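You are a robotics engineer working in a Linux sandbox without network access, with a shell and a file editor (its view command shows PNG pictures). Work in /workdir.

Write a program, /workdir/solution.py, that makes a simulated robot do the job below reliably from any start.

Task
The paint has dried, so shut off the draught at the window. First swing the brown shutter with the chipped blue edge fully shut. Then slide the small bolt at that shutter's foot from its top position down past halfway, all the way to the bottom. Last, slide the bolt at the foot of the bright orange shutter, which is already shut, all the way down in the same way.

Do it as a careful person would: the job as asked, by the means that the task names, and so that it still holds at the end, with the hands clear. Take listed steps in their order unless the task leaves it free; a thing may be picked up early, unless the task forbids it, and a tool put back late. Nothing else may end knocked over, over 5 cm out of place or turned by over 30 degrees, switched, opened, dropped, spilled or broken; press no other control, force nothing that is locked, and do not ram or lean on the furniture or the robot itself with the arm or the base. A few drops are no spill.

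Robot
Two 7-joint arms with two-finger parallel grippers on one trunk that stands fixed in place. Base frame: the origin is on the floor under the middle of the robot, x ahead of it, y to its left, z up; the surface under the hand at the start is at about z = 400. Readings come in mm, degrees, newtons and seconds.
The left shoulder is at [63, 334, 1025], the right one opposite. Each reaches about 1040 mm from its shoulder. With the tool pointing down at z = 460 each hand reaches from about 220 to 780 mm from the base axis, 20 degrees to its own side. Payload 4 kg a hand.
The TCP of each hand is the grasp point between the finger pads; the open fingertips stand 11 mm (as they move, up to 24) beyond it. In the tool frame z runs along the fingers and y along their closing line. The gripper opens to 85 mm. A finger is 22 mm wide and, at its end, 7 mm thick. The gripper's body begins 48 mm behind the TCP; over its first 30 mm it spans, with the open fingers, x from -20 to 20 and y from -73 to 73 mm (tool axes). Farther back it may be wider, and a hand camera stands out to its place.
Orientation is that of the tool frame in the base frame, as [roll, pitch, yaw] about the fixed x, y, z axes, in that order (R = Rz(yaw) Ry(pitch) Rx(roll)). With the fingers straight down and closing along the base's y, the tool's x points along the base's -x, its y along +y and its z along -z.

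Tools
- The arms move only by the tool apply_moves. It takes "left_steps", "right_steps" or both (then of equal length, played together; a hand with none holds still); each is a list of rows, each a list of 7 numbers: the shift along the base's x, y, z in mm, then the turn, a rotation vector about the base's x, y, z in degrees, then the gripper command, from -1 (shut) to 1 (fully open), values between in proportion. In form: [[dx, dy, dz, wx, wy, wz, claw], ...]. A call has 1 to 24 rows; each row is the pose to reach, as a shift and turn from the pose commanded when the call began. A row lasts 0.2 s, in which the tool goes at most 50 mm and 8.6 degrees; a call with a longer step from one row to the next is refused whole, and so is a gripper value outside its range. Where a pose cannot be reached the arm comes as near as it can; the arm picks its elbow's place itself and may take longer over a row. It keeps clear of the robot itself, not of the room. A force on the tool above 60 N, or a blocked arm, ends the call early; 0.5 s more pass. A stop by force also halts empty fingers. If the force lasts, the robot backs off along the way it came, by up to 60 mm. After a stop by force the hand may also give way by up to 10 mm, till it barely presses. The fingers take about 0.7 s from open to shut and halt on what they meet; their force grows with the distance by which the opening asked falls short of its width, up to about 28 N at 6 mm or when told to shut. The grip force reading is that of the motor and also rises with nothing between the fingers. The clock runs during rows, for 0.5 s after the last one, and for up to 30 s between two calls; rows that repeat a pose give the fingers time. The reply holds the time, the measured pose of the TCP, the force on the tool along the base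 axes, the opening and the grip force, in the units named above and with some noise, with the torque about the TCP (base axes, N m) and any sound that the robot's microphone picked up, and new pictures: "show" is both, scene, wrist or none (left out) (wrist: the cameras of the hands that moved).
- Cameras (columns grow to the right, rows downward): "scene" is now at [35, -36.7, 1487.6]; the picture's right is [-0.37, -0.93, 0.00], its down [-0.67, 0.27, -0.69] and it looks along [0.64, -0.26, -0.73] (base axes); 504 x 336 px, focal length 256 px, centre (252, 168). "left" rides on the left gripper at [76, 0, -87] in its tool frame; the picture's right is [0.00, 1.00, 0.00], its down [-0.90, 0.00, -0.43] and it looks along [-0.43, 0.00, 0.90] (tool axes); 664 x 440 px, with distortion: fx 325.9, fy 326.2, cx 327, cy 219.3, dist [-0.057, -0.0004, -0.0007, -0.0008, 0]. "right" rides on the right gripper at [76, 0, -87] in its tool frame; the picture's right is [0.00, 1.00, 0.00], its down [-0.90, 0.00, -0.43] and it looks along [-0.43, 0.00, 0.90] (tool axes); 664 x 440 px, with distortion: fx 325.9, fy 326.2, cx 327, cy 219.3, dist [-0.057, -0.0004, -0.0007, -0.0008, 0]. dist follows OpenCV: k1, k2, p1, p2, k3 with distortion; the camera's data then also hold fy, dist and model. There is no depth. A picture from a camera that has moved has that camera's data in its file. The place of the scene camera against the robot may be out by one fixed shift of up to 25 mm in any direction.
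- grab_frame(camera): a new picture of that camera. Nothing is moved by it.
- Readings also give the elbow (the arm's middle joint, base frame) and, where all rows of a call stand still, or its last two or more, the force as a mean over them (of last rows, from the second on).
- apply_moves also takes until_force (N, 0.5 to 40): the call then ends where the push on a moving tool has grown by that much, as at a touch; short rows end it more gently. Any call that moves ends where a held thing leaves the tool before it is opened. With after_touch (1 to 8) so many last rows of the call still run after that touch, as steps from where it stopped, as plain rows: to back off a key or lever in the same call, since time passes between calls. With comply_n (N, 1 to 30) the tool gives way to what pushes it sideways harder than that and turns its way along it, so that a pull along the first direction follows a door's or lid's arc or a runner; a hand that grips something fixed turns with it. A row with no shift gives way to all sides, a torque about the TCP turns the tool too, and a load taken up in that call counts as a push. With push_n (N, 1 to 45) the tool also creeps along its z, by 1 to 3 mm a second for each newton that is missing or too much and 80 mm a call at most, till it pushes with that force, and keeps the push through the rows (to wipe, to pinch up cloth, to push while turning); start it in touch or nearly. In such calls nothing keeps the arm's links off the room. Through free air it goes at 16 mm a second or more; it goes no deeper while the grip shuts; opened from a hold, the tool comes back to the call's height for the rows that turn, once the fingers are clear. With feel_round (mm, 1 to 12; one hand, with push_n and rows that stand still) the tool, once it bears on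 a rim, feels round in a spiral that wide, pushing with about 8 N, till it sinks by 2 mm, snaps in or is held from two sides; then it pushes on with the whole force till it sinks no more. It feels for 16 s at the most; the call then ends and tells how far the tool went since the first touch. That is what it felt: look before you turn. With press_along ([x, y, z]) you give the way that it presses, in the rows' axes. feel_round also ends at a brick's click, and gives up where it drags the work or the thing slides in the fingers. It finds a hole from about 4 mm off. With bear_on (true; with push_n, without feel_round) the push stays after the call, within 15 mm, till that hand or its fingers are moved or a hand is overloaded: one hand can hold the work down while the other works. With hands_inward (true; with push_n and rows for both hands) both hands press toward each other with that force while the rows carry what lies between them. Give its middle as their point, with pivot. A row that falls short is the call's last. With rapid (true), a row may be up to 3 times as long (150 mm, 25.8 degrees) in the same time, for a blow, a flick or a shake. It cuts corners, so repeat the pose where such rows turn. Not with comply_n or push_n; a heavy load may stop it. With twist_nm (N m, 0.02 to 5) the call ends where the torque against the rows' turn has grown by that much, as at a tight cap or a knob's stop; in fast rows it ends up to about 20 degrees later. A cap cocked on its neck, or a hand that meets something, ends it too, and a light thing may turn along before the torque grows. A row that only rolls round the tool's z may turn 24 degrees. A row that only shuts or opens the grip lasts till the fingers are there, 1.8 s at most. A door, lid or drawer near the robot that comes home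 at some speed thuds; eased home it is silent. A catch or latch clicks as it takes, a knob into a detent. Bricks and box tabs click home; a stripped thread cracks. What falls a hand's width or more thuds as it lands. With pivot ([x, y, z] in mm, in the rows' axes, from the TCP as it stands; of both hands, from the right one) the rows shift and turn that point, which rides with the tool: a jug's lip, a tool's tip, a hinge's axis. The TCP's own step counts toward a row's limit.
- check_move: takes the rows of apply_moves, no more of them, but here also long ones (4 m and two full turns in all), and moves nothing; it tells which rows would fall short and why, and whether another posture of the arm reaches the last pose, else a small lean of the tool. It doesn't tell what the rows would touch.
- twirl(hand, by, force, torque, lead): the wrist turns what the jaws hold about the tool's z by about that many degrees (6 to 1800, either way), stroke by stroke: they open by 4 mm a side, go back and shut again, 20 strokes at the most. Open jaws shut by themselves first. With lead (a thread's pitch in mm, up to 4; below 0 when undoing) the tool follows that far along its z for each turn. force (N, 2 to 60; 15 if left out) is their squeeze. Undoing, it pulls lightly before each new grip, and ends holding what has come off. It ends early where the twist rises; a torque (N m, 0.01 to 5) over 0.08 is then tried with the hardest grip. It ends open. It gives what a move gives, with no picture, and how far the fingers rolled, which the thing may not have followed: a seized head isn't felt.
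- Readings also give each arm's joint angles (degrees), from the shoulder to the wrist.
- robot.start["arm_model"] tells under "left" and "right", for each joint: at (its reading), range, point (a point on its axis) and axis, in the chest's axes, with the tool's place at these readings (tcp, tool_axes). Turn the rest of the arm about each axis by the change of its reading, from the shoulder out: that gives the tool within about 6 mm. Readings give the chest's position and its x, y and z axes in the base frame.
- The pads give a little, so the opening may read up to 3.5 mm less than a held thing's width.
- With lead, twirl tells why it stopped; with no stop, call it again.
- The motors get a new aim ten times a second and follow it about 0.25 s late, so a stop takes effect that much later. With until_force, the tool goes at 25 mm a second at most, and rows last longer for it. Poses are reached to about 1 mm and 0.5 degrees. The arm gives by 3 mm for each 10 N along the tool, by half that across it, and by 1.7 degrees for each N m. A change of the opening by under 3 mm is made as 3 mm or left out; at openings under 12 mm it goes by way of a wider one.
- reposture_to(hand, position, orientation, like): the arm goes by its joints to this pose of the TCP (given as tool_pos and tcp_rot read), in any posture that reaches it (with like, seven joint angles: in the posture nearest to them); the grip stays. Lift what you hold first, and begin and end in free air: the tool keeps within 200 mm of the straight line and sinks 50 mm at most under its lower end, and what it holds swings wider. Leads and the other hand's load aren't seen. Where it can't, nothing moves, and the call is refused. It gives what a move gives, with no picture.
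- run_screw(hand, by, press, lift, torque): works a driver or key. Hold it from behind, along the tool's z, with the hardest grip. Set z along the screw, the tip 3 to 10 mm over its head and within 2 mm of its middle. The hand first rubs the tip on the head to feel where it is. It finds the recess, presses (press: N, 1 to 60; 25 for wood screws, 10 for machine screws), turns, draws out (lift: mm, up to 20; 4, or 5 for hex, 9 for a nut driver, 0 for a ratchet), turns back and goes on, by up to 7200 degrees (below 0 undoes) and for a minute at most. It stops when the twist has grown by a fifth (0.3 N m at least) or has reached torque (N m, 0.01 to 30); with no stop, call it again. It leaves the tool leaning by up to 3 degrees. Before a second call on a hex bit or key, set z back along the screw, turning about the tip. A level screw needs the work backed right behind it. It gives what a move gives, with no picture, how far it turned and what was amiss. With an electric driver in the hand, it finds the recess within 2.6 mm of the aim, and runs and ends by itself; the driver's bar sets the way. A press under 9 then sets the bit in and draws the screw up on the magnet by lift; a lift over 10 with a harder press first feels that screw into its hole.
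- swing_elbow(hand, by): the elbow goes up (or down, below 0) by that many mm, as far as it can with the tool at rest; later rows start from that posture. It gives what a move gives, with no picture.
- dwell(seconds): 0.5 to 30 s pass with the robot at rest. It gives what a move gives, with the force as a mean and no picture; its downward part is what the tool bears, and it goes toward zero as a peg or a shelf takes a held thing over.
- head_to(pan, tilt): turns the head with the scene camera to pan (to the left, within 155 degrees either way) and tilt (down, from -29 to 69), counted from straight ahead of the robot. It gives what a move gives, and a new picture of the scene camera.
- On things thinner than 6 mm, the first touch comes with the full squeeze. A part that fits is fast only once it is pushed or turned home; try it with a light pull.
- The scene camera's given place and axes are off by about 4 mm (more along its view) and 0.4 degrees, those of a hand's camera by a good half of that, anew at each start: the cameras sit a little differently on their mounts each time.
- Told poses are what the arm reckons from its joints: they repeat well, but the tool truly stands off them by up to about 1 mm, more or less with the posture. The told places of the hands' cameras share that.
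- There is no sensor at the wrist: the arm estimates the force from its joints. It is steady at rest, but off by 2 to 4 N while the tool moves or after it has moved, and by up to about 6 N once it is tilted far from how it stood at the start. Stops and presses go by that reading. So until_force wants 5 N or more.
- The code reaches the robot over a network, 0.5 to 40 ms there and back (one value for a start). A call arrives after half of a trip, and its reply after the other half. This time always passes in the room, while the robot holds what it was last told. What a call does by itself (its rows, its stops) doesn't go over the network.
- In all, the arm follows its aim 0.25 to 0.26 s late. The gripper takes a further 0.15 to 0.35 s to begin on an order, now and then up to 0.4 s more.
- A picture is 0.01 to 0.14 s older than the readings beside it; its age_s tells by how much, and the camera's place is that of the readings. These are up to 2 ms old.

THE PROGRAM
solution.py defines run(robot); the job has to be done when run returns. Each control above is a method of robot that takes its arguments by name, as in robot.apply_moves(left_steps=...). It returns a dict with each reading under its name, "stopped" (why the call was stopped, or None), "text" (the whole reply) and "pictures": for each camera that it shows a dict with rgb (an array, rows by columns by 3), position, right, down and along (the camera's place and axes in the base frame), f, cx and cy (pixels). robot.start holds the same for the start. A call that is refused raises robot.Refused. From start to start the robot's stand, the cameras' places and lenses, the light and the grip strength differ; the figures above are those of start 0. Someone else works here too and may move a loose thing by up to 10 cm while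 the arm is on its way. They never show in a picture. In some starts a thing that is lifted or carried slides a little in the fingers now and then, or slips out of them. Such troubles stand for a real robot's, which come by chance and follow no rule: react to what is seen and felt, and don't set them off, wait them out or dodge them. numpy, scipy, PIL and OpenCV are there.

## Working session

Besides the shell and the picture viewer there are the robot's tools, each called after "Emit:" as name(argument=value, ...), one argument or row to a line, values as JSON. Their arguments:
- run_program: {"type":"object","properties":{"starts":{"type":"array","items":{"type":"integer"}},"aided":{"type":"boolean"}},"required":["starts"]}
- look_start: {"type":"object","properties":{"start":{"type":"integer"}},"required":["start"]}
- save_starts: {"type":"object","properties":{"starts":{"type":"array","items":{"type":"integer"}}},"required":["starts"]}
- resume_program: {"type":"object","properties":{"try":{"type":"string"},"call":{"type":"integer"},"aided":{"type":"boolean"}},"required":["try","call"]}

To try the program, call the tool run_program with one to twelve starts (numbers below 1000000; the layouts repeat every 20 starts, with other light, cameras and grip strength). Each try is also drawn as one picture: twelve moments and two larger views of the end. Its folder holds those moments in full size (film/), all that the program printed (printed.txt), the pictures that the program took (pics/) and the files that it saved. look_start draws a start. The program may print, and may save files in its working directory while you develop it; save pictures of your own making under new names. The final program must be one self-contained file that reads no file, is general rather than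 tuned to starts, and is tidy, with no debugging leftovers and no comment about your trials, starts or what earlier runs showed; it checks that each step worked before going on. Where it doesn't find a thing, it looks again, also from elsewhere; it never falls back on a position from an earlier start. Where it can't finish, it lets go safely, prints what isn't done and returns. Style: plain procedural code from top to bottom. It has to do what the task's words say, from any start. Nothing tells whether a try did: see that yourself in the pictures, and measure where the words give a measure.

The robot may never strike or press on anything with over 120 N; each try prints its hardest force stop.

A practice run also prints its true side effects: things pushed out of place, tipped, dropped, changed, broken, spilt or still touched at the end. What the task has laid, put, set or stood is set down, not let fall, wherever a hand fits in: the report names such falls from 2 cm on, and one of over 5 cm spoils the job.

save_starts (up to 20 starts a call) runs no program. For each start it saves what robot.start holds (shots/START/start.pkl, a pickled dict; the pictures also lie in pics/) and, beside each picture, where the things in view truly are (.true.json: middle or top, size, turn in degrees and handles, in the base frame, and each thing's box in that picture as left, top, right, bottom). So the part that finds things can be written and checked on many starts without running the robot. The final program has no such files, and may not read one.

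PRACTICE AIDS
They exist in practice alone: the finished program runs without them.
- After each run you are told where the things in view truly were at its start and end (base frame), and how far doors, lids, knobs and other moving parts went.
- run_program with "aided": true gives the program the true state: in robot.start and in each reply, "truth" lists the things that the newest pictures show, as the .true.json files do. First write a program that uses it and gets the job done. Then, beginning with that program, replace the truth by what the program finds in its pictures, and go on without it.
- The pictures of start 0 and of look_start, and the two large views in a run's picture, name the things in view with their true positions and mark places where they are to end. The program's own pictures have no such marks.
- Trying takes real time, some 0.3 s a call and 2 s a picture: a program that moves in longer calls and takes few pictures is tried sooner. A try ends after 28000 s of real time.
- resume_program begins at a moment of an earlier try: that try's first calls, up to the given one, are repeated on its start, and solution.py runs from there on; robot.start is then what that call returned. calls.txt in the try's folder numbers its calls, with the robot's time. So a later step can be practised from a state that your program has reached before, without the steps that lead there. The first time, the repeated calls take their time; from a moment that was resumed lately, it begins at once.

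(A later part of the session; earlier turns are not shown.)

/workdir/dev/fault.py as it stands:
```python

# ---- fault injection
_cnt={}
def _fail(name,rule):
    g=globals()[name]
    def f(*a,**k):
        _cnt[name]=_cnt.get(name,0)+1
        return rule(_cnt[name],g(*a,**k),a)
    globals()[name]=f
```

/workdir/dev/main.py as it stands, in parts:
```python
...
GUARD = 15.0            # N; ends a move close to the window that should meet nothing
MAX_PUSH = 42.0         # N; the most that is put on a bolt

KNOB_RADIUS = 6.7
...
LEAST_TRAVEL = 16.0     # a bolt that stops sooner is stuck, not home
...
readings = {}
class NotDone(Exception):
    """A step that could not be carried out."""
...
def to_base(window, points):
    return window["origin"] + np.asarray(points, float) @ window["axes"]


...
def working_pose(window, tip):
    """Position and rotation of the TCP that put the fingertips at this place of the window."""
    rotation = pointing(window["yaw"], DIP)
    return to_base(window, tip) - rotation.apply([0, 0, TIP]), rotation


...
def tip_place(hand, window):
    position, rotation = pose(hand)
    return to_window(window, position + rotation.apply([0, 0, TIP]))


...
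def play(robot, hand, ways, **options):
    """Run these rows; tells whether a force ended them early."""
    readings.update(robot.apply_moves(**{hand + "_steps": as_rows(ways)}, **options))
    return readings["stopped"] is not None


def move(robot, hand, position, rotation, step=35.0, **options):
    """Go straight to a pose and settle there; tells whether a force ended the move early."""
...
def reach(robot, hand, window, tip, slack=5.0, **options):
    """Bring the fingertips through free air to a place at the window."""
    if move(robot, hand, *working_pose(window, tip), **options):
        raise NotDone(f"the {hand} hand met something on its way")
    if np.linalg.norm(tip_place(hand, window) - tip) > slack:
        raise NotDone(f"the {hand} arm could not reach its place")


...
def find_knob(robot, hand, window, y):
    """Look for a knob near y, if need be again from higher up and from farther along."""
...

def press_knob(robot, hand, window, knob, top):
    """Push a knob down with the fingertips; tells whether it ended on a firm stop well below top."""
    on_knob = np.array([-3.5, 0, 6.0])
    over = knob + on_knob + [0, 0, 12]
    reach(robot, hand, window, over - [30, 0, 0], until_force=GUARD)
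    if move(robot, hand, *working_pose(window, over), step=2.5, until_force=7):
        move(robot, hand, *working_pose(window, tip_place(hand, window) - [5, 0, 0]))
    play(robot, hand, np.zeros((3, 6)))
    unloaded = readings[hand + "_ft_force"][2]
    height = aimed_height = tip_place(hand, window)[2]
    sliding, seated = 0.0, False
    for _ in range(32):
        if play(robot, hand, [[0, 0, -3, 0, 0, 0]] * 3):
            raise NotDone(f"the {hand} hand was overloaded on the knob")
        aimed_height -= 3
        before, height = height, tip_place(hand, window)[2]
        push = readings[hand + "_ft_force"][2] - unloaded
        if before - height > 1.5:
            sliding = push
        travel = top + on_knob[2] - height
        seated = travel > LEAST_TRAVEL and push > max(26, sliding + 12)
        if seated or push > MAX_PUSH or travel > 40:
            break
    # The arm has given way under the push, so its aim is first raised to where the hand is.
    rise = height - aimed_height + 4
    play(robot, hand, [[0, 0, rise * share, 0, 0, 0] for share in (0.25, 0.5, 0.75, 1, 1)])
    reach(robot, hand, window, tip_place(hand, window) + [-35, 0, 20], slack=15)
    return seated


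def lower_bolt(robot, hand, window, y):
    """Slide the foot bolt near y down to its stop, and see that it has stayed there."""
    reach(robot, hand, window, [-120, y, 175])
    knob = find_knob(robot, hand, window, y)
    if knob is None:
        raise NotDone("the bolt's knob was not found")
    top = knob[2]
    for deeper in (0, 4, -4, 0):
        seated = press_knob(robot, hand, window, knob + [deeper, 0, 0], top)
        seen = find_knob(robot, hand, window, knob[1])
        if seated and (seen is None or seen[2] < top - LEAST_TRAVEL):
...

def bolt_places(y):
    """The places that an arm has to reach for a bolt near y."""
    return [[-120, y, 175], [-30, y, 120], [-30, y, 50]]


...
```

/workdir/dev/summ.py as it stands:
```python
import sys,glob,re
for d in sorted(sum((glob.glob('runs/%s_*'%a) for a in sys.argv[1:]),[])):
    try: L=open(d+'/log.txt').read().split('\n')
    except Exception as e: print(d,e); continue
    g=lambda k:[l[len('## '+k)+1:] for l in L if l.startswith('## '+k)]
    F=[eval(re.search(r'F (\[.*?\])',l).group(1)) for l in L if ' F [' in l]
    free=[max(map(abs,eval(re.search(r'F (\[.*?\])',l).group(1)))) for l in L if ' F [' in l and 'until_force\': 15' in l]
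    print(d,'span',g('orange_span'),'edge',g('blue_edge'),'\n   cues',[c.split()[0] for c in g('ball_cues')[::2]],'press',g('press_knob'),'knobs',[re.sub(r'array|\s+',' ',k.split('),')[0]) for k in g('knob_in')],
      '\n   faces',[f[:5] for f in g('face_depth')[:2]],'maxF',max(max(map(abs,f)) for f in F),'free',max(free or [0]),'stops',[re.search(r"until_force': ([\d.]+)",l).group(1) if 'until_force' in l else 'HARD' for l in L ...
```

Emit:
run_program(
  starts=[9,17,1,4],
  aided=true,
)

```text
start 9: the program ran to its end; ended at 423 s after 234 calls; force stops 0; side effects: none; picture: runs/014_start9/film.png
truly, at the start (base frame, mm): brown shutter middle [779.0, -220.0, 1291.0], turned to 14.3 degrees (shut 0.0, open 72.0); brown shutter foot bolt middle [690.0, -64.0, 803.0], slid to 0.0 (shut 25.0, open 0.0); orange shutter foot bolt middle [727.0, 379.0, 803.0], slid to 0.0 (shut 25.0, open 0.0)
truly, at the end (base frame, mm): brown shutter middle [822.0, -210.0, 1291.0], turned to -0.0 degrees (shut 0.0, open 72.0); brown shutter foot bolt middle [775.0, -36.0, 778.0], slid to 25.0 (shut 25.0, open 0.0); orange shutter foot bolt middle [727.0, 379.0, 778.0], slid to 25.0 (shut 25.0, open 0.0)
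truly, parts that move: brown shutter turns from 0 (shut) to 72 (open) degrees: 14.3 at the start, -0 to 14.3 on the way, -0 at the end; brown shutter foot bolt slides from 25 (shut) to 0 (open) mm: 0 at the start, 0 to 25 on the way, 25 at the end; orange shutter foot bolt slides from 25 (shut) to 0 (open) mm: 0 at the start, 0 to 25 on the way, 25 at the end; bristles turns from 0 (shut) to 28 (open) degrees: 0.2 at the start, 0.2 to 0.2 on the way, 0.2 at the end
first survey: the shutters were not found
Done: shut the brown shutter
Done: slide its bolt down
Done: slide the orange shutter's bolt down

start 17: the program ran to its end; ended at 435 s after 234 calls; force stops 0; side effects: none; picture: runs/014_start17/film.png
truly, at the start (base frame, mm): brown shutter middle [782.0, 391.0, 1291.0], turned to 14.3 degrees (shut 0.0, open 72.0); brown shutter foot bolt middle [610.0, 443.0, 803.0], slid to 0.0 (shut 25.0, open 0.0); orange shutter foot bolt middle [332.0, 790.0, 803.0], slid to 0.0 (shut 25.0, open 0.0); orange shutter middle [471.0, 709.0, 1292.0], turned to 0.0 degrees (shut 0.0, open 100.0)
truly, at the end (base frame, mm): brown shutter middle [806.0, 428.0, 1291.0], turned to -0.0 degrees (shut 0.0, open 72.0); brown shutter foot bolt middle [653.0, 522.0, 778.0], slid to 25.0 (shut 25.0, open 0.0); orange shutter foot bolt middle [332.0, 790.0, 778.0], slid to 25.0 (shut 25.0, open 0.0); orange shutter middle [471.0, 709.0, 1292.0], turned to -0.0 degrees (shut 0.0, open 100.0); dull red shutter middle [147.0, 980.0, 1291.0], turned to 0.0 degrees (shut 0.0, open 100.0)
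truly, parts that move: brown shutter turns from 0 (shut) to 72 (open) degrees: 14.3 at the start, -0 to 14.3 on the way, -0 at the end; brown shutter foot bolt slides from 25 (shut) to 0 (open) mm: 0 at the start, 0 to 25 on the way, 25 at the end; orange shutter foot bolt slides from 25 (shut) to 0 (open) mm: 0 at the start, 0 to 25 on the way, 25 at the end; orange shutter turns from 0 (shut) to 100 (open) degrees: 0 at the start, 0 to 0 on the way, -0 at the end; dull red shutter turns from 0 (shut) to 100 (open) degrees: 0 at the start, 0 to 0 on the way, 0 at the end; bristles turns from 0 (shut) to 28 (open) degrees: 0.2 at the start, 0.2 to 0.2 on the way, 0.2 at the end
first survey: the shutters were not found
Done: shut the brown shutter
Done: slide its bolt down
Done: slide the orange shutter's bolt down

start 1: the program ran to its end; ended at 423 s after 238 calls; force stops 0; side effects: none; picture: runs/014_start1/film.png
truly, at the start (base frame, mm): brown shutter middle [716.0, -385.0, 1291.0], turned to 14.3 degrees (shut 0.0, open 72.0); brown shutter foot bolt middle [663.0, -213.0, 803.0], slid to 0.0 (shut 25.0, open 0.0); orange shutter foot bolt middle [795.0, 211.0, 803.0], slid to 0.0 (shut 25.0, open 0.0)
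truly, at the end (base frame, mm): brown shutter middle [760.0, -385.0, 1291.0], turned to -0.0 degrees (shut 0.0, open 72.0); brown shutter foot bolt middle [752.0, -205.0, 778.0], slid to 25.0 (shut 25.0, open 0.0); orange shutter foot bolt middle [795.0, 211.0, 778.0], slid to 25.0 (shut 25.0, open 0.0)
truly, parts that move: brown shutter turns from 0 (shut) to 72 (open) degrees: 14.3 at the start, -0 to 14.3 on the way, -0 at the end; brown shutter foot bolt slides from 25 (shut) to 0 (open) mm: 0 at the start, 0 to 25 on the way, 25 at the end; orange shutter foot bolt slides from 25 (shut) to 0 (open) mm: 0 at the start, 0 to 25 on the way, 25 at the end; bristles turns from 0 (shut) to 28 (open) degrees: 0.2 at the start, 0.2 to 0.2 on the way, 0.2 at the end
first survey: the shutters were not found
Done: shut the brown shutter
Done: slide its bolt down
Done: slide the orange shutter's bolt down

start 4: the program ran to its end; ended at 431 s after 239 calls; force stops 0; side effects: none; picture: runs/014_start4/film.png
truly, at the start (base frame, mm): brown shutter middle [769.0, -462.0, 1291.0], turned to 14.3 degrees (shut 0.0, open 72.0); brown shutter foot bolt middle [719.0, -290.0, 803.0], slid to 0.0 (shut 25.0, open 0.0); orange shutter foot bolt middle [857.0, 133.0, 803.0], slid to 0.0 (shut 25.0, open 0.0)
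truly, at the end (base frame, mm): brown shutter middle [814.0, -462.0, 1291.0], turned to -0.0 degrees (shut 0.0, open 72.0); orange shutter foot bolt middle [857.0, 133.0, 778.0], slid to 25.0 (shut 25.0, open 0.0)
truly, parts that move: brown shutter turns from 0 (shut) to 72 (open) degrees: 14.3 at the start, -0 to 14.3 on the way, -0 at the end; brown shutter foot bolt slides from 25 (shut) to 0 (open) mm: 0 at the start, 0 to 25 on the way, 25 at the end; orange shutter foot bolt slides from 25 (shut) to 0 (open) mm: 0 at the start, 0 to 25 on the way, 25 at the end; bristles turns from 0 (shut) to 28 (open) degrees: 0.2 at the start, 0.2 to 0.2 on the way, 0.2 at the end
first survey: the shutters were not found
Done: shut the brown shutter
Done: slide its bolt down
Done: slide the orange shutter's bolt down
```

```bash
cd /workdir && python dev/summ.py 014 | cut -c1-700; cd dev && python t18.py 014 | sed 's/err.*clear/clear/'
```

```text
runs/014_start1 span ['[ 20. 310.]', '[ 20. 310.]', '[-20. 320.]', '[  0. 300.]', '[ 10. 300.]', '[ 20. 310.]'] edge ['[ -78.3 -107.8  319. ]', '[ -83.1 -102.   357.3]', '[ -75.6 -101.3  292.9]', 'None', 'None', '[-76.9 -99.8 319.6]'] 
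   cues ['0.263', '0.253', '0.038', '0.359', '0.263', '0.411', '0.351', '0.447', '0.320'] press ['True', 'True'] knobs ['( ([ -33.9, -122.3, 95. ]', '( ([ -34.3, -122.3, 95.5]', 'None', '( ([ -34.3, -122.3, 95.5]', '( ([ -34.8, -122.3, 71. ]', '( ([-35.6, 297.5, 94. ]', '( ([-36.1, 297.5, 94.5]', 'None', '( ([-35.6, 297.5, 94. ]', '( ([-35.9, 297.5, 69. ]'] 
   faces ['-5.77', '-5.86'] maxF 32.6 free 2.9 stops ['9', '16', '25'] repos 2 refused 0 short 0 notes set()
runs/014_start17 span ['[-30. 270.]', '[-30. 260.]', '[-30. 260.]', '[-40. 260.]', '[-30. 270.]', '[-30. 270.]'] edge ['[ -85.4 -147.1  372.8]', '[ -83.9 -149.6  352. ]', '[ -76.1 -149.2  358.8]', 'None', '[ -83.9 -146.6  249.5]', '[ -86.1 -147.6  373.5]'] 
   cues ['0.245', '0.233', '0.036', '0.332', '0.233', '0.382', '0.310', '0.470', '0.311'] press ['True', 'True'] knobs ['( ([ -34.2, -171.1, 94. ]', '( ([ -34.3, -171.1, 94.5]', 'None', '( ([ -33.3, -170.6, 94. ]', '( ([ -34.7, -171.1, 69.5]', '( ([-32.8, 247.5, 94.5]', '( ([-32.8, 247.5, 94.5]', 'None', '( ([-31.5, 247.5, 94. ]', '( ([-31.7, 247.5, 69. ]'] 
   faces ['-4.55', '-5.42'] maxF 28.6 free 3.2 stops ['9', '16', '25'] repos 2 refused 0 short 0 notes set()
runs/014_start4 span ['[-40. 250.]', '[-50. 240.]', '[-80. 250.]', '[-60. 240.]', '[-50. 240.]', '[-50. 250.]'] edge ['[ -75.8 -162.6  307.5]', '[ -78.  -171.3  341.3]', '[ -75.3 -164.2  294.3]', 'None', 'None', '[ -75.1 -166.2  311. ]'] 
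   cues ['0.250', '0.240', '0.037', '0.326', '0.271', '0.389', '0.306', '0.466', '0.284'] press ['True', 'True'] knobs ['( ([ -42. , -184.2, 93. ]', '( ([ -39.5, -183.2, 91. ]', 'None', '( ([ -41.8, -184.2, 92.5]', '( ([ -42.4, -184.2, 68. ]', '( ([-35.1, 231. , 93.5]', '( ([-35.2, 230.5, 93.5]', 'None', '( ([-34.7, 231. , 93.5]', '( ([-35.2, 231. , 69. ]'] 
   faces ['-13.6', '-12.4'] maxF 30.6 free 2.6 stops ['9', '16', '25'] repos 2 refused 0 short 0 notes set()
runs/014_start9 span ['[ 20. 310.]', '[ 20. 300.]', '[-10. 310.]', '[  0. 300.]', '[ 10. 300.]', '[ 20. 310.]'] edge ['[ -76.7 -102.9  339.2]', '[ -84.6 -109.4  379.2]', '[ -74.4 -100.6  322.8]', 'None', '[ -77.7 -112.2  208.5]', '[ -78.4 -108.1  334.7]'] 
   cues ['0.276', '0.262', '0.035', '0.341', '0.274', '0.361', '0.338', '0.482', '0.333'] press ['True', 'True'] knobs ['( ([ -37.4, -128.1, 94. ]', '( ([ -39.5, -129.1, 95.5]', 'None', '( ([ -38.7, -129.1, 95. ]', '( ([ -39.3, -129.1, 70.5]', '( ([-35.7, 289. , 91.5]', '( ([-36. , 289. , 91.5]', 'None', '( ([-34.4, 288.5, 90.5]', '( ([-35.9, 289. , 66.5]'] 
   faces ['-11.1', '-10.1'] maxF 28.2 free 2.4 stops ['9', '16', '25'] repos 2 refused 0 short 0 notes set()
1 clear [81. 69. 19.]
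17 clear [131.  70.  19.]
4 clear [124.  67.  19.]
9 clear [124.  70.  19.]
```

```bash
cd /workdir && cat > dev/faultB.py <<'EOF'
_B={9:([-13,0,0],[12,0,0]),0:([12,0,0],[-13,0,0]),2:([0,12,0],[0,-12,0]),4:([0,0,-14],[0,0,12]),17:([8,9,0],[-8,-9,0])}
_P={9:(779,-220),0:(768,-421),2:(772,-274),4:(769,-462),17:(782,391)}
_lb=lower_bolt
def lower_bolt(robot,hand,window,y):
    c=to_base(window,[-45,window['edge'][1]-170,0])[:2]
    k=min(_P,key=lambda n:np.linalg.norm(c-_P[n]))
    _cnt['bolt']=_cnt.get('bolt',-1)+1
    _cnt['bias']=np.array(_B[k][_cnt['bolt']],float); print('layout',k,'bias',_cnt['bias'])
    return _lb(robot,hand,window,y)
def _bias(n,o,a):
    if o is None: return o
    b=_cnt['bias']; _cnt['bias']=np.zeros(3); return o+b
_fail('knob_in',_bias)
EOF
cat dev/main.py dev/wrap.py dev/fault.py dev/faultB.py > solution.py
```

```text
(no output)
```

Emit:
run_program(
  starts=[9,0,2,4,17],
  aided=true,
)

```text
start 9: the program ran to its end; ended at 258 s after 150 calls; force stops 0; side effects: none; picture: runs/015_start9/film.png
truly, at the start (base frame, mm): brown shutter middle [779.0, -220.0, 1291.0], turned to 14.3 degrees (shut 0.0, open 72.0); brown shutter foot bolt middle [690.0, -64.0, 803.0], slid to 0.0 (shut 25.0, open 0.0); orange shutter foot bolt middle [727.0, 379.0, 803.0], slid to 0.0 (shut 25.0, open 0.0)
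truly, at the end (base frame, mm): brown shutter middle [822.0, -210.0, 1291.0], turned to -0.0 degrees (shut 0.0, open 72.0); brown shutter foot bolt middle [775.0, -36.0, 778.0], slid to 25.0 (shut 25.0, open 0.0); orange shutter foot bolt middle [727.0, 379.0, 778.0], slid to 25.0 (shut 25.0, open 0.0)
truly, parts that move: brown shutter turns from 0 (shut) to 72 (open) degrees: 14.3 at the start, -0 to 14.3 on the way, -0 at the end; brown shutter foot bolt slides from 25 (shut) to 0 (open) mm: 0 at the start, 0 to 25 on the way, 25 at the end; orange shutter foot bolt slides from 25 (shut) to 0 (open) mm: 0 at the start, 0 to 25 on the way, 25 at the end; bristles turns from 0 (shut) to 28 (open) degrees: 0.2 at the start, 0.2 to 0.2 on the way, 0.2 at the end
Done: shut the brown shutter
layout 9 bias [-13.   0.   0.]
Done: slide its bolt down
layout 9 bias [12.  0.  0.]
Done: slide the orange shutter's bolt down

start 0: the program ran to its end; ended at 248 s after 152 calls; force stops 0; side effects: none; picture: runs/015_start0/film.png
truly, at the start (base frame, mm): brown shutter middle [768.0, -421.0, 1291.0], turned to 14.3 degrees (shut 0.0, open 72.0); brown shutter foot bolt middle [709.0, -251.0, 803.0], slid to 0.0 (shut 25.0, open 0.0); orange shutter foot bolt middle [824.0, 178.0, 803.0], slid to 0.0 (shut 25.0, open 0.0)
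truly, at the end (base frame, mm): brown shutter middle [813.0, -418.0, 1291.0], turned to 0.0 degrees (shut 0.0, open 72.0); brown shutter foot bolt middle [797.0, -239.0, 778.0], slid to 25.0 (shut 25.0, open 0.0); orange shutter foot bolt middle [824.0, 178.0, 778.0], slid to 25.0 (shut 25.0, open 0.0)
truly, parts that move: brown shutter turns from 0 (shut) to 72 (open) degrees: 14.3 at the start, -0 to 14.3 on the way, 0 at the end; brown shutter foot bolt slides from 25 (shut) to 0 (open) mm: 0 at the start, 0 to 25 on the way, 25 at the end; orange shutter foot bolt slides from 25 (shut) to 0 (open) mm: 0 at the start, 0 to 25 on the way, 25 at the end; bristles turns from 0 (shut) to 28 (open) degrees: 0.2 at the start, 0.2 to 0.2 on the way, 0.2 at the end
Done: shut the brown shutter
layout 0 bias [12.  0.  0.]
Done: slide its bolt down
layout 0 bias [-13.   0.   0.]
Done: slide the orange shutter's bolt down

start 2: the program ran to its end; ended at 246 s after 153 calls; force stops 0; side effects: none; picture: runs/015_start2/film.png
truly, at the start (base frame, mm): brown shutter middle [772.0, -274.0, 1291.0], turned to 14.3 degrees (shut 0.0, open 72.0); brown shutter foot bolt middle [691.0, -114.0, 803.0], slid to 0.0 (shut 25.0, open 0.0); orange shutter foot bolt middle [752.0, 327.0, 803.0], slid to 0.0 (shut 25.0, open 0.0); orange shutter middle [789.0, 171.0, 1292.0], turned to 0.0 degrees (shut 0.0, open 100.0)
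truly, at the end (base frame, mm): brown shutter middle [815.0, -266.0, 1291.0], turned to -0.0 degrees (shut 0.0, open 72.0); brown shutter foot bolt middle [777.0, -91.0, 778.0], slid to 25.0 (shut 25.0, open 0.0); orange shutter foot bolt middle [752.0, 327.0, 778.0], slid to 25.0 (shut 25.0, open 0.0)
truly, parts that move: brown shutter turns from 0 (shut) to 72 (open) degrees: 14.3 at the start, -0 to 14.3 on the way, -0 at the end; brown shutter foot bolt slides from 25 (shut) to 0 (open) mm: 0 at the start, 0 to 25 on the way, 25 at the end; orange shutter foot bolt slides from 25 (shut) to 0 (open) mm: 0 at the start, 0 to 25 on the way, 25 at the end; orange shutter turns from 0 (shut) to 100 (open) degrees: 0 at the start, 0 to 0 on the way, 0 at the end; bristles turns from 0 (shut) to 28 (open) degrees: 0.2 at the start, 0.2 to 0.2 on the way, 0.2 at the end
Done: shut the brown shutter
layout 9 bias [-13.   0.   0.]
Done: slide its bolt down
layout 9 bias [12.  0.  0.]
Done: slide the orange shutter's bolt down

start 4: the program ran to its end; ended at 223 s after 129 calls; force stops 0; side effects: none; picture: runs/015_start4/film.png
truly, at the start (base frame, mm): brown shutter middle [769.0, -462.0, 1291.0], turned to 14.3 degrees (shut 0.0, open 72.0); brown shutter foot bolt middle [719.0, -290.0, 803.0], slid to 0.0 (shut 25.0, open 0.0); orange shutter foot bolt middle [857.0, 133.0, 803.0], slid to 0.0 (shut 25.0, open 0.0)
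truly, at the end (base frame, mm): brown shutter middle [813.0, -462.0, 1291.0], turned to 0.1 degrees (shut 0.0, open 72.0); orange shutter foot bolt middle [857.0, 133.0, 778.0], slid to 25.0 (shut 25.0, open 0.0)
truly, parts that move: brown shutter turns from 0 (shut) to 72 (open) degrees: 14.3 at the start, -0 to 14.3 on the way, 0.1 at the end; brown shutter foot bolt slides from 25 (shut) to 0 (open) mm: 0 at the start, 0 to 25 on the way, 25 at the end; orange shutter foot bolt slides from 25 (shut) to 0 (open) mm: 0 at the start, 0 to 25 on the way, 25 at the end; bristles turns from 0 (shut) to 28 (open) degrees: 0.2 at the start, 0.2 to 0.2 on the way, 0.2 at the end
Done: shut the brown shutter
layout 0 bias [12.  0.  0.]
Done: slide its bolt down
layout 0 bias [-13.   0.   0.]
Done: slide the orange shutter's bolt down

start 17: the program ran to its end; ended at 274 s after 153 calls; force stops 0; side effects: none; picture: runs/015_start17/film.png
truly, at the start (base frame, mm): brown shutter middle [782.0, 391.0, 1291.0], turned to 14.3 degrees (shut 0.0, open 72.0); brown shutter foot bolt middle [610.0, 443.0, 803.0], slid to 0.0 (shut 25.0, open 0.0); orange shutter foot bolt middle [332.0, 790.0, 803.0], slid to 0.0 (shut 25.0, open 0.0); orange shutter middle [471.0, 709.0, 1292.0], turned to 0.0 degrees (shut 0.0, open 100.0)
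truly, at the end (base frame, mm): brown shutter middle [806.0, 428.0, 1291.0], turned to 0.0 degrees (shut 0.0, open 72.0); brown shutter foot bolt middle [653.0, 522.0, 778.0], slid to 25.0 (shut 25.0, open 0.0); orange shutter foot bolt middle [332.0, 790.0, 778.0], slid to 25.0 (shut 25.0, open 0.0); orange shutter middle [471.0, 709.0, 1292.0], turned to -0.0 degrees (shut 0.0, open 100.0); dull red shutter middle [147.0, 980.0, 1291.0], turned to 0.0 degrees (shut 0.0, open 100.0)
truly, parts that move: brown shutter turns from 0 (shut) to 72 (open) degrees: 14.3 at the start, -0 to 14.3 on the way, 0 at the end; brown shutter foot bolt slides from 25 (shut) to 0 (open) mm: 0 at the start, 0 to 25 on the way, 25 at the end; orange shutter foot bolt slides from 25 (shut) to 0 (open) mm: 0 at the start, 0 to 25 on the way, 25 at the end; orange shutter turns from 0 (shut) to 100 (open) degrees: 0 at the start, 0 to 0 on the way, -0 at the end; dull red shutter turns from 0 (shut) to 100 (open) degrees: 0 at the start, 0 to 0 on the way, 0 at the end; bristles turns from 0 (shut) to 28 (open) degrees: 0.2 at the start, 0.2 to 0.2 on the way, 0.2 at the end
Done: shut the brown shutter
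layout 17 bias [8. 9. 0.]
Done: slide its bolt down
layout 17 bias [-8. -9.  0.]
Done: slide the orange shutter's bolt down
```

```bash
cd /workdir && python dev/summ.py 015 | grep -v '^runs' | cut -c1-420; cat > dev/faultC.py <<'EOF'
_B={9:([0,12,0],[0,-12,0]),4:([0,0,-14],[0,0,12]),17:([0,-10,0],[0,10,-8])}
_P={9:(779,-220),4:(769,-462),17:(782,391)}
_lb=lower_bolt
def lower_bolt(robot,hand,window,y):
    c=to_base(window,[-45,window['edge'][1]-170,0])[:2]
    k=min(_P,key=lambda n:np.linalg.norm(c-_P[n]))
    _cnt['bolt']=_cnt.get('bolt',-1)+1
    _cnt['bias']=np.array(_B[k][_cnt['bolt']],float); print('layout',k,'bias',_cnt['bias'])
    return _lb(robot,hand,window,y)
def _bias(n,o,a):
    if o is None: return o
    b=_cnt['bias']; _cnt['bias']=np.zeros(3); return o+b
_fail('knob_in',_bias)
EOF
cat dev/main.py dev/wrap.py dev/fault.py dev/faultC.py > solution.py
```

```text
   cues ['0.280', '0.244', '0.384', '0.397', '0.298'] press ['True', 'False', 'True'] knobs ['( ([ -26.9, -184.7, 92. ]', '( ([ -27.2, -184.7, 67. ]', '( ([-29.2, 232. , 92. ]', '( ([-28.8, 232. , 92. ]', '( ([-29.7, 231.5, 67.5]'] 
   faces ['1.089', '0.836'] maxF 28.5 free 3.5 stops ['9'] repos 2 refused 0 short 0 notes set()
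   cues ['0.260', '0.245', '0.388', '0.372', '0.288'] press ['True', 'False', 'True'] knobs ['( ([ -33.5, -170.1, 93. ]', '( ([ -33.7, -170.6, 68.5]', '( ([-31.6, 248. , 93. ]', '( ([-32.1, 248. , 93.5]', '( ([-32.3, 248. , 69. ]'] 
   faces ['-4.34', '-4.84'] maxF 34.1 free 2.4 stops ['9'] repos 2 refused 0 short 0 notes set()
   cues ['0.290', '0.273', '0.274', '0.383', '0.325'] press ['False', 'True', 'True'] knobs ['( ([ -35. , -133.8, 92. ]', '( ([ -33.7, -133.3, 91.5]', '( ([ -35.2, -133.8, 67. ]', '( ([-34.9, 286.5, 92.5]', '( ([-35.1, 286.5, 67.5]'] 
   faces ['-6.20', '-7.67'] maxF 28.7 free 2.6 stops ['9', '7'] repos 2 refused 0 short 0 notes set()
   cues ['0.256', '0.248', '0.375', '0.301'] press ['True', 'True'] knobs ['( ([ -37.8, -183.5, 90. ]', '( ([ -40.5, -184.5, 66. ]', '( ([-32.8, 230.5, 92. ]', '( ([-32.9, 230.5, 67. ]'] 
   faces ['-11.6', '-10.3'] maxF 31.1 free 2.1 stops ['9'] repos 2 refused 0 short 0 notes set()
   cues ['0.299', '0.278', '0.245', '0.349', '0.338'] press ['False', 'True', 'True'] knobs ['( ([ -36. , -121.7, 95.5]', '( ([ -36.4, -121.7, 96. ]', '( ([ -36.7, -121.7, 71. ]', '( ([-37.4, 296. , 92. ]', '( ([-37.6, 296. , 67.5]'] 
   faces ['-8.29', '-8.65'] maxF 30.0 free 2.1 stops ['9'] repos 2 refused 0 short 0 notes set()
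```

Emit:
run_program(
  starts=[9,4,17],
  aided=true,
)

```text
start 9: the program ran to its end; ended at 263 s after 154 calls; force stops 0; side effects: none; picture: runs/016_start9/film.png
truly, at the start (base frame, mm): brown shutter middle [779.0, -220.0, 1291.0], turned to 14.3 degrees (shut 0.0, open 72.0); brown shutter foot bolt middle [690.0, -64.0, 803.0], slid to 0.0 (shut 25.0, open 0.0); orange shutter foot bolt middle [727.0, 379.0, 803.0], slid to 0.0 (shut 25.0, open 0.0)
truly, at the end (base frame, mm): brown shutter middle [822.0, -210.0, 1291.0], turned to -0.0 degrees (shut 0.0, open 72.0); brown shutter foot bolt middle [775.0, -36.0, 778.0], slid to 25.0 (shut 25.0, open 0.0); orange shutter foot bolt middle [727.0, 379.0, 778.0], slid to 25.0 (shut 25.0, open 0.0)
truly, parts that move: brown shutter turns from 0 (shut) to 72 (open) degrees: 14.3 at the start, -0 to 14.3 on the way, -0 at the end; brown shutter foot bolt slides from 25 (shut) to 0 (open) mm: 0 at the start, 0 to 25 on the way, 25 at the end; orange shutter foot bolt slides from 25 (shut) to 0 (open) mm: 0 at the start, 0 to 25 on the way, 25 at the end; bristles turns from 0 (shut) to 28 (open) degrees: 0.2 at the start, 0.2 to 0.2 on the way, 0.2 at the end
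Done: shut the brown shutter
layout 9 bias [ 0. 12.  0.]
Done: slide its bolt down
layout 9 bias [  0. -12.   0.]
Done: slide the orange shutter's bolt down

start 4: the program ran to its end; ended at 272 s after 158 calls; force stops 0; side effects: none; picture: runs/016_start4/film.png
truly, at the start (base frame, mm): brown shutter middle [769.0, -462.0, 1291.0], turned to 14.3 degrees (shut 0.0, open 72.0); brown shutter foot bolt middle [719.0, -290.0, 803.0], slid to 0.0 (shut 25.0, open 0.0); orange shutter foot bolt middle [857.0, 133.0, 803.0], slid to 0.0 (shut 25.0, open 0.0)
truly, at the end (base frame, mm): brown shutter middle [814.0, -462.0, 1291.0], turned to -0.0 degrees (shut 0.0, open 72.0); brown shutter foot bolt middle [808.0, -283.0, 778.0], slid to 25.0 (shut 25.0, open 0.0); orange shutter foot bolt middle [857.0, 133.0, 803.0], slid to 0.0 (shut 25.0, open 0.0)
truly, parts that move: brown shutter turns from 0 (shut) to 72 (open) degrees: 14.3 at the start, -0 to 14.3 on the way, -0 at the end; brown shutter foot bolt slides from 25 (shut) to 0 (open) mm: 0 at the start, 0 to 25 on the way, 25 at the end; orange shutter foot bolt slides from 25 (shut) to 0 (open) mm: 0 at the start, 0 to 0 on the way, 0 at the end; bristles turns from 0 (shut) to 28 (open) degrees: 0.2 at the start, 0.2 to 0.2 on the way, 0.2 at the end
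Done: shut the brown shutter
layout 4 bias [  0.   0. -14.]
Stopped, as the bolt did not go down to its stop. Not done: slide its bolt down; slide the orange shutter's bolt down.

start 17: the program ran to its end; ended at 315 s after 178 calls; force stops 0; side effects: none; picture: runs/016_start17/film.png
truly, at the start (base frame, mm): brown shutter middle [782.0, 391.0, 1291.0], turned to 14.3 degrees (shut 0.0, open 72.0); brown shutter foot bolt middle [610.0, 443.0, 803.0], slid to 0.0 (shut 25.0, open 0.0); orange shutter foot bolt middle [332.0, 790.0, 803.0], slid to 0.0 (shut 25.0, open 0.0); orange shutter middle [471.0, 709.0, 1292.0], turned to 0.0 degrees (shut 0.0, open 100.0)
truly, at the end (base frame, mm): brown shutter middle [806.0, 428.0, 1291.0], turned to -0.0 degrees (shut 0.0, open 72.0); brown shutter foot bolt middle [653.0, 522.0, 778.0], slid to 25.0 (shut 25.0, open 0.0); orange shutter foot bolt middle [332.0, 790.0, 778.0], slid to 25.0 (shut 25.0, open 0.0); orange shutter middle [471.0, 709.0, 1292.0], turned to -0.0 degrees (shut 0.0, open 100.0); dull red shutter middle [147.0, 980.0, 1291.0], turned to 0.0 degrees (shut 0.0, open 100.0)
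truly, parts that move: brown shutter turns from 0 (shut) to 72 (open) degrees: 14.3 at the start, -0 to 14.3 on the way, -0 at the end; brown shutter foot bolt slides from 25 (shut) to 0 (open) mm: 0 at the start, 0 to 25 on the way, 25 at the end; orange shutter foot bolt slides from 25 (shut) to 0 (open) mm: 0 at the start, 0 to 25 on the way, 25 at the end; orange shutter turns from 0 (shut) to 100 (open) degrees: 0 at the start, 0 to 0 on the way, -0 at the end; dull red shutter turns from 0 (shut) to 100 (open) degrees: 0 at the start, 0 to 0 on the way, 0 at the end; bristles turns from 0 (shut) to 28 (open) degrees: 0.2 at the start, 0.2 to 0.2 on the way, 0.2 at the end
Done: shut the brown shutter
layout 17 bias [  0. -10.   0.]
Done: slide its bolt down
layout 17 bias [ 0. 10. -8.]
Done: slide the orange shutter's bolt down
```

```bash
cd /workdir && grep -v 'until_force.: 15' runs/016_start4/log.txt | awk '/knob_in/{c++} c>=1 && c<=2' | sed -E 's/ J \[[^]]*\] E \[[^]]*\]//' | cut -c1-170 | head -60; python dev/summ.py 016 | grep -v '^runs' | cut -c1-420
```

```text
## knob_in (array([ -39.4, -184.5,   91. ]), array([ 787.6, -277.3,  813.9]))
apply right t 81.6 [770.3, -274.9, 837.5] F [0.6, -0.8, 0.8] {'until_force': 7}  []
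apply right t 82.8 [770.3, -274.8, 837.7] F [0.7, -0.9, 0.9] {}  []
apply right t 83.9 [770.4, -274.8, 834.9] F [0.3, -1.6, 0.9] {}  []
apply right t 85.1 [770.5, -274.8, 834.6] F [-1.0, -1.8, 3.9] {}  []
apply right t 86.2 [770.8, -274.7, 834.4] F [-3.5, -2.0, 7.6] {}  []
apply right t 87.4 [770.8, -274.7, 834.2] F [-5.2, -2.3, 11.3] {}  []
apply right t 88.5 [770.8, -274.7, 834.1] F [-6.7, -2.4, 13.8] {}  []
apply right t 89.7 [771.1, -274.7, 832.6] F [-8.2, -2.5, 15.4] {}  []
apply right t 90.8 [770.9, -274.8, 829.1] F [-7.9, -2.3, 16.1] {}  []
apply right t 92.0 [770.9, -274.6, 826.4] F [-7.3, -2.4, 16.0] {}  []
apply right t 93.1 [770.8, -274.6, 823.1] F [-7.1, -1.9, 15.7] {}  []
apply right t 94.3 [770.6, -274.9, 820.1] F [-7.2, -1.8, 15.5] {}  []
apply right t 95.4 [770.9, -274.7, 817.1] F [-6.9, -2.4, 15.6] {}  []
apply right t 96.5 [770.7, -274.8, 814.1] F [-6.7, -2.2, 15.8] {}  []
apply right t 97.7 [770.9, -274.7, 810.5] F [-6.6, -2.9, 15.5] {}  []
apply right t 98.8 [770.7, -274.6, 809.1] F [-8.0, -3.5, 17.4] {}  []
apply right t 100.0 [770.7, -274.6, 809.0] F [-10.1, -3.5, 20.3] {}  []
apply right t 101.1 [770.7, -274.6, 808.9] F [-12.6, -3.6, 23.8] {}  []
apply right t 102.3 [770.7, -274.6, 808.8] F [-14.7, -3.5, 27.5] {}  []
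apply right t 103.4 [770.6, -274.6, 808.8] F [-16.8, -3.8, 31.3] {}  []
apply right t 105.0 [770.5, -275.4, 813.4] F [1.1, -1.4, 0.4] {}  []
apply right t 106.3 [736.0, -271.3, 833.2] F [1.2, -0.6, 0.4] {}  []
## press_knob True
## face_depth -10.135389984895546
## ball_cues 0.253 0.398
## ball_cues 0.273 0.455
## knob_in (array([ -40.1, -184.5,   66.5]), array([ 786.8, -277.2,  789.4]))
apply right t 132.9 [774.3, -276.4, 826.6] F [1.0, -2.2, 0.5] {'until_force': 7}  []
apply right t 134.1 [774.4, -276.4, 826.8] F [0.7, -2.1, 0.7] {}  []
apply right t 135.2 [774.3, -276.3, 823.7] F [1.7, -1.7, 0.8] {}  []
apply right t 136.3 [774.1, -276.0, 821.4] F [2.0, -1.0, 0.6] {}  []
apply right t 137.5 [774.1, -276.3, 818.0] F [1.3, -0.9, 0.8] {}  []
apply right t 138.6 [773.7, -276.2, 814.8] F [0.9, -1.2, 1.0] {}  []
apply right t 139.8 [774.1, -276.1, 812.6] F [0.5, -2.0, 1.9] {}  []
apply right t 140.9 [774.1, -276.1, 812.4] F [-1.2, -2.3, 4.6] {}  []
apply right t 142.1 [774.2, -276.1, 812.2] F [-3.1, -2.4, 8.2] {}  []
apply right t 143.2 [774.2, -276.1, 812.1] F [-5.3, -2.6, 11.9] {}  []
apply right t 144.4 [774.1, -276.1, 811.7] F [-7.4, -2.7, 15.5] {}  []
apply right t 145.5 [774.1, -276.1, 811.6] F [-9.6, -2.8, 19.3] {}  []
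apply right t 146.7 [774.1, -276.1, 811.6] F [-12.1, -3.4, 22.9] {}  []
apply right t 147.8 [774.1, -276.1, 811.5] F [-14.0, -3.7, 26.7] {}  []
apply right t 149.0 [774.0, -276.1, 811.4] F [-16.0, -3.2, 30.4] {}  []
apply right t 150.1 [774.0, -276.1, 811.3] F [-17.9, -3.5, 34.2] {}  []
apply right t 151.2 [773.9, -276.1, 811.3] F [-20.4, -3.6, 37.8] {}  []
apply right t 152.4 [773.9, -276.1, 811.2] F [-22.5, -4.1, 41.7] {}  []
apply right t 153.6 [773.8, -276.1, 811.2] F [-24.8, -4.4, 45.3] {}  []
apply right t 155.1 [773.9, -275.8, 816.1] F [1.1, -1.4, 0.0] {}  []
apply right t 156.4 [739.1, -272.0, 835.9] F [1.1, -2.0, 1.0] {}  []
## press_knob False
## face_depth -10.852982088067352
## ball_cues 0.251 0.405
## ball_cues 0.292 0.458
   cues ['0.259', '0.225', '0.257', '0.373', '0.303', '0.308'] press ['False', 'True', 'False', 'True'] knobs ['( ([ -34.5, -171.1, 93. ]', '( ([ -34.3, -171.6, 92.5]', '( ([ -34.2, -171.6, 68. ]', '( ([-32.5, 247. , 93. ]', '( ([-32.1, 247. , 68. ]', '( ([-32.1, 247. , 68. ]'] 
   faces ['-4.65', '-4.86'] maxF 31.7 free 2.6 stops ['9'] repos 2 refused 0 short 0 notes set()
   cues ['0.249', '0.253', '0.251', '0.229', '0.238'] press ['True', 'False', 'True', 'True'] knobs ['( ([ -39.4, -184.5, 91. ]', '( ([ -40.1, -184.5, 66.5]', '( ([ -39.4, -184.5, 66. ]', '( ([ -39.8, -184.5, 66. ]', '( ([ -40.3, -184.5, 67. ]'] 
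   faces ['-11.3', '-10.5'] maxF 45.3 free 2.5 stops ['9'] repos 1 refused 0 short 0 notes set()
   cues ['0.288', '0.317', '0.237', '0.379', '0.308'] press ['False', 'True', 'True'] knobs ['( ([ -37.1, -121.5, 97. ]', '( ([ -36.3, -121.5, 96. ]', '( ([ -37.3, -121.5, 72. ]', '( ([-37.9, 296. , 93. ]', '( ([-39.2, 296. , 69. ]'] 
   faces ['-8.40', '-8.75'] maxF 28.0 free 2.1 stops ['9'] repos 2 refused 0 short 0 notes set()
```

```bash
cd /workdir && python - <<'EOF'
s=open('dev/main.py').read()
old=s[s.index('def press_knob('):s.index('def bolt_places(')]
new='''def press_knob(robot, hand, window, knob, top):
    """Push a knob down with the fingertips.

    Tells whether it ended on a firm stop well below its top height, and that height,
    raised if the knob was felt higher up.
    """
    on_knob = np.array([-3.5, 0, 6.0])
    over = knob + on_knob + [0, 0, 12]
    reach(robot, hand, window, over - [30, 0, 0], until_force=GUARD)
    if move(robot, hand, *working_pose(window, over), step=2.5, until_force=7):
        move(robot, hand, *working_pose(window, tip_place(hand, window) - [5, 0, 0]))
    play(robot, hand, np.zeros((3, 6)))
    unloaded = readings[hand + "_ft_force"][2]
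    height = aimed_height = tip_place(hand, window)[2]
    sliding, seated = 0.0, False
    for _ in range(32):
        if play(robot, hand, [[0, 0, -3, 0, 0, 0]] * 3):
            raise NotDone(f"the {hand} hand was overloaded on the knob")
        aimed_height -= 3
        before, height = height, tip_place(hand, window)[2]
        push = readings[hand + "_ft_force"][2] - unloaded
        if before - height > 1.5:
            sliding = push
        elif push > 3:
            top = max(top, height - on_knob[2])
        seated = top - (height - on_knob[2]) > LEAST_TRAVEL and push > max(26, sliding + 12)
        if seated or push > MAX_PUSH or height < max(knob[2] - 35, LOWEST):
            break
    # The arm has given way under the push, so its aim is first raised to where the hand is.
    rise = height - aimed_height + 4
    play(robot, hand, [[0, 0, rise * share, 0, 0, 0] for share in (0.25, 0.5, 0.75, 1, 1)])
    reach(robot, hand, window, tip_place(hand, window) + [-35, 0, 20], slack=15)
    return seated, top


def lower_bolt(robot, hand, window, y):
    """Slide the foot bolt near y down to its stop, and see that it has stayed there."""
    reach(robot, hand, window, [-120, y, 175])
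    knob = find_knob(robot, hand, window, y)
    if knob is None:
        raise NotDone("the bolt's knob was not found")
    top = knob[2]
    for deeper in (0, 4, -4, 0):
        seated, top = press_knob(robot, hand, window, knob + [deeper, 0, 0], top)
        seen = find_knob(robot, hand, window, knob[1])
        if seated and (seen is None or seen[2] < top - LEAST_TRAVEL):
            return
        if seen is not None:
            knob, top = seen, max(top, seen[2])
    raise NotDone("the bolt did not go down to its stop")


'''
s=s.replace(old,new)
s=s.replace("MAX_PUSH = 42.0         # N; the most that is put on a bolt\n","MAX_PUSH = 42.0         # N; a push on a bolt ends once it is above this\nLOWEST = 50.0           # the fingertips keep this far above the sill\n")
s=s.replace("[-30, y, 50]]","[-30, y, LOWEST]]")
open('dev/main.py','w').write(s)
EOF
sed -i 's/^_B=.*/_B={9:([0,0,-10],[0,0,22]),4:([0,0,-14],[0,0,12]),17:([0,0,0],[0,0,-20])}/' dev/faultC.py
cat > dev/faultE.py <<'EOF'
_mr=make_ready
def make_ready(robot,window,places):
    class R:
        Refused=robot.Refused; n=0
        def __getattr__(s,a): return getattr(robot,a)
        def check_move(s,**k):
            r=robot.check_move(**k); s.n+=1
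            if s.n==1: return {'left hand would fall short':1,'right hand would fall short':1}
            print('second posture:',r['text'][:150]); return r
    return _mr(R(),window,places)
EOF
cat dev/main.py dev/wrap.py dev/fault.py dev/faultC.py > solution.py
```

```text
(no output)
```

Emit:
run_program(
  starts=[9,4,17],
  aided=true,
)

```text
start 9: the program ran to its end; ended at 251 s after 144 calls; force stops 0; side effects: none; picture: runs/017_start9/film.png
truly, at the start (base frame, mm): brown shutter middle [779.0, -220.0, 1291.0], turned to 14.3 degrees (shut 0.0, open 72.0); brown shutter foot bolt middle [690.0, -64.0, 803.0], slid to 0.0 (shut 25.0, open 0.0); orange shutter foot bolt middle [727.0, 379.0, 803.0], slid to 0.0 (shut 25.0, open 0.0)
truly, at the end (base frame, mm): brown shutter middle [822.0, -210.0, 1291.0], turned to -0.0 degrees (shut 0.0, open 72.0); brown shutter foot bolt middle [775.0, -36.0, 778.0], slid to 25.0 (shut 25.0, open 0.0); orange shutter foot bolt middle [727.0, 379.0, 778.0], slid to 25.0 (shut 25.0, open 0.0)
truly, parts that move: brown shutter turns from 0 (shut) to 72 (open) degrees: 14.3 at the start, -0 to 14.3 on the way, -0 at the end; brown shutter foot bolt slides from 25 (shut) to 0 (open) mm: 0 at the start, 0 to 25 on the way, 25 at the end; orange shutter foot bolt slides from 25 (shut) to 0 (open) mm: 0 at the start, 0 to 25 on the way, 25 at the end; bristles turns from 0 (shut) to 28 (open) degrees: 0.2 at the start, 0.2 to 0.2 on the way, 0.2 at the end
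Done: shut the brown shutter
layout 9 bias [  0.   0. -10.]
Done: slide its bolt down
layout 9 bias [ 0.  0. 22.]
Done: slide the orange shutter's bolt down

start 4: the program ran to its end; ended at 216 s after 123 calls; force stops 0; side effects: none; picture: runs/017_start4/film.png
truly, at the start (base frame, mm): brown shutter middle [769.0, -462.0, 1291.0], turned to 14.3 degrees (shut 0.0, open 72.0); brown shutter foot bolt middle [719.0, -290.0, 803.0], slid to 0.0 (shut 25.0, open 0.0); orange shutter foot bolt middle [857.0, 133.0, 803.0], slid to 0.0 (shut 25.0, open 0.0)
truly, at the end (base frame, mm): brown shutter middle [814.0, -462.0, 1291.0], turned to -0.0 degrees (shut 0.0, open 72.0); orange shutter foot bolt middle [857.0, 133.0, 778.0], slid to 25.0 (shut 25.0, open 0.0)
truly, parts that move: brown shutter turns from 0 (shut) to 72 (open) degrees: 14.3 at the start, -0 to 14.3 on the way, -0 at the end; brown shutter foot bolt slides from 25 (shut) to 0 (open) mm: 0 at the start, 0 to 25 on the way, 25 at the end; orange shutter foot bolt slides from 25 (shut) to 0 (open) mm: 0 at the start, 0 to 25 on the way, 25 at the end; bristles turns from 0 (shut) to 28 (open) degrees: 0.2 at the start, 0.2 to 0.2 on the way, 0.2 at the end
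Done: shut the brown shutter
layout 4 bias [  0.   0. -14.]
Done: slide its bolt down
layout 4 bias [ 0.  0. 12.]
Done: slide the orange shutter's bolt down

start 17: the program ran to its end; ended at 269 s after 149 calls; force stops 0; side effects: none; picture: runs/017_start17/film.png
truly, at the start (base frame, mm): brown shutter middle [782.0, 391.0, 1291.0], turned to 14.3 degrees (shut 0.0, open 72.0); brown shutter foot bolt middle [610.0, 443.0, 803.0], slid to 0.0 (shut 25.0, open 0.0); orange shutter foot bolt middle [332.0, 790.0, 803.0], slid to 0.0 (shut 25.0, open 0.0); orange shutter middle [471.0, 709.0, 1292.0], turned to 0.0 degrees (shut 0.0, open 100.0)
truly, at the end (base frame, mm): brown shutter middle [806.0, 428.0, 1291.0], turned to -0.0 degrees (shut 0.0, open 72.0); brown shutter foot bolt middle [653.0, 522.0, 778.0], slid to 25.0 (shut 25.0, open 0.0); orange shutter foot bolt middle [332.0, 790.0, 778.0], slid to 25.0 (shut 25.0, open 0.0); orange shutter middle [471.0, 709.0, 1292.0], turned to -0.0 degrees (shut 0.0, open 100.0); dull red shutter middle [147.0, 980.0, 1291.0], turned to 0.0 degrees (shut 0.0, open 100.0)
truly, parts that move: brown shutter turns from 0 (shut) to 72 (open) degrees: 14.3 at the start, -0 to 14.3 on the way, -0 at the end; brown shutter foot bolt slides from 25 (shut) to 0 (open) mm: 0 at the start, 0 to 25 on the way, 25 at the end; orange shutter foot bolt slides from 25 (shut) to 0 (open) mm: 0 at the start, 0 to 25 on the way, 25 at the end; orange shutter turns from 0 (shut) to 100 (open) degrees: 0 at the start, 0 to 0 on the way, -0 at the end; dull red shutter turns from 0 (shut) to 100 (open) degrees: 0 at the start, 0 to 0 on the way, 0 at the end; bristles turns from 0 (shut)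 to 28 (open) degrees: 0.2 at the start, 0.2 to 0.2 on the way, 0.2 at the end
Done: shut the brown shutter
layout 17 bias [0. 0. 0.]
Done: slide its bolt down
layout 17 bias [  0.   0. -20.]
Done: slide the orange shutter's bolt down
```

```bash
cd /workdir && python dev/summ.py 017 | grep -v '^runs' | sed -E "s/knobs.*//" | cut -c1-220; cat dev/main.py dev/wrap.py dev/fault.py dev/faultE.py > solution.py
```

```text
   cues ['0.251', '0.218', '0.372', '0.390', '0.298'] press ['(True, np.float64(93.0))', '(False, np.float64(73.0))', '(True, np.float64(93.5))'] 
   faces ['-4.94', '-5.25'] maxF 31.1 free 2.7 stops ['9', '7'] repos 2 refused 0 short 0 notes set()
   cues ['0.242', '0.237', '0.347', '0.275'] press ['(True, np.float64(87.52987484560356))', '(True, np.float64(104.5))'] 
   faces ['-9.31', '-9.15'] maxF 31.2 free 2.4 stops ['9'] repos 2 refused 0 short 0 notes set()
   cues ['0.303', '0.237', '0.388', '0.368', '0.336'] press ['(True, np.float64(94.42989826985024))', '(False, np.float64(115.0))', '(True, np.float64(115.0))'] 
   faces ['-7.08', '-8.14'] maxF 26.7 free 2.3 stops ['9'] repos 2 refused 0 short 0 notes set()
```

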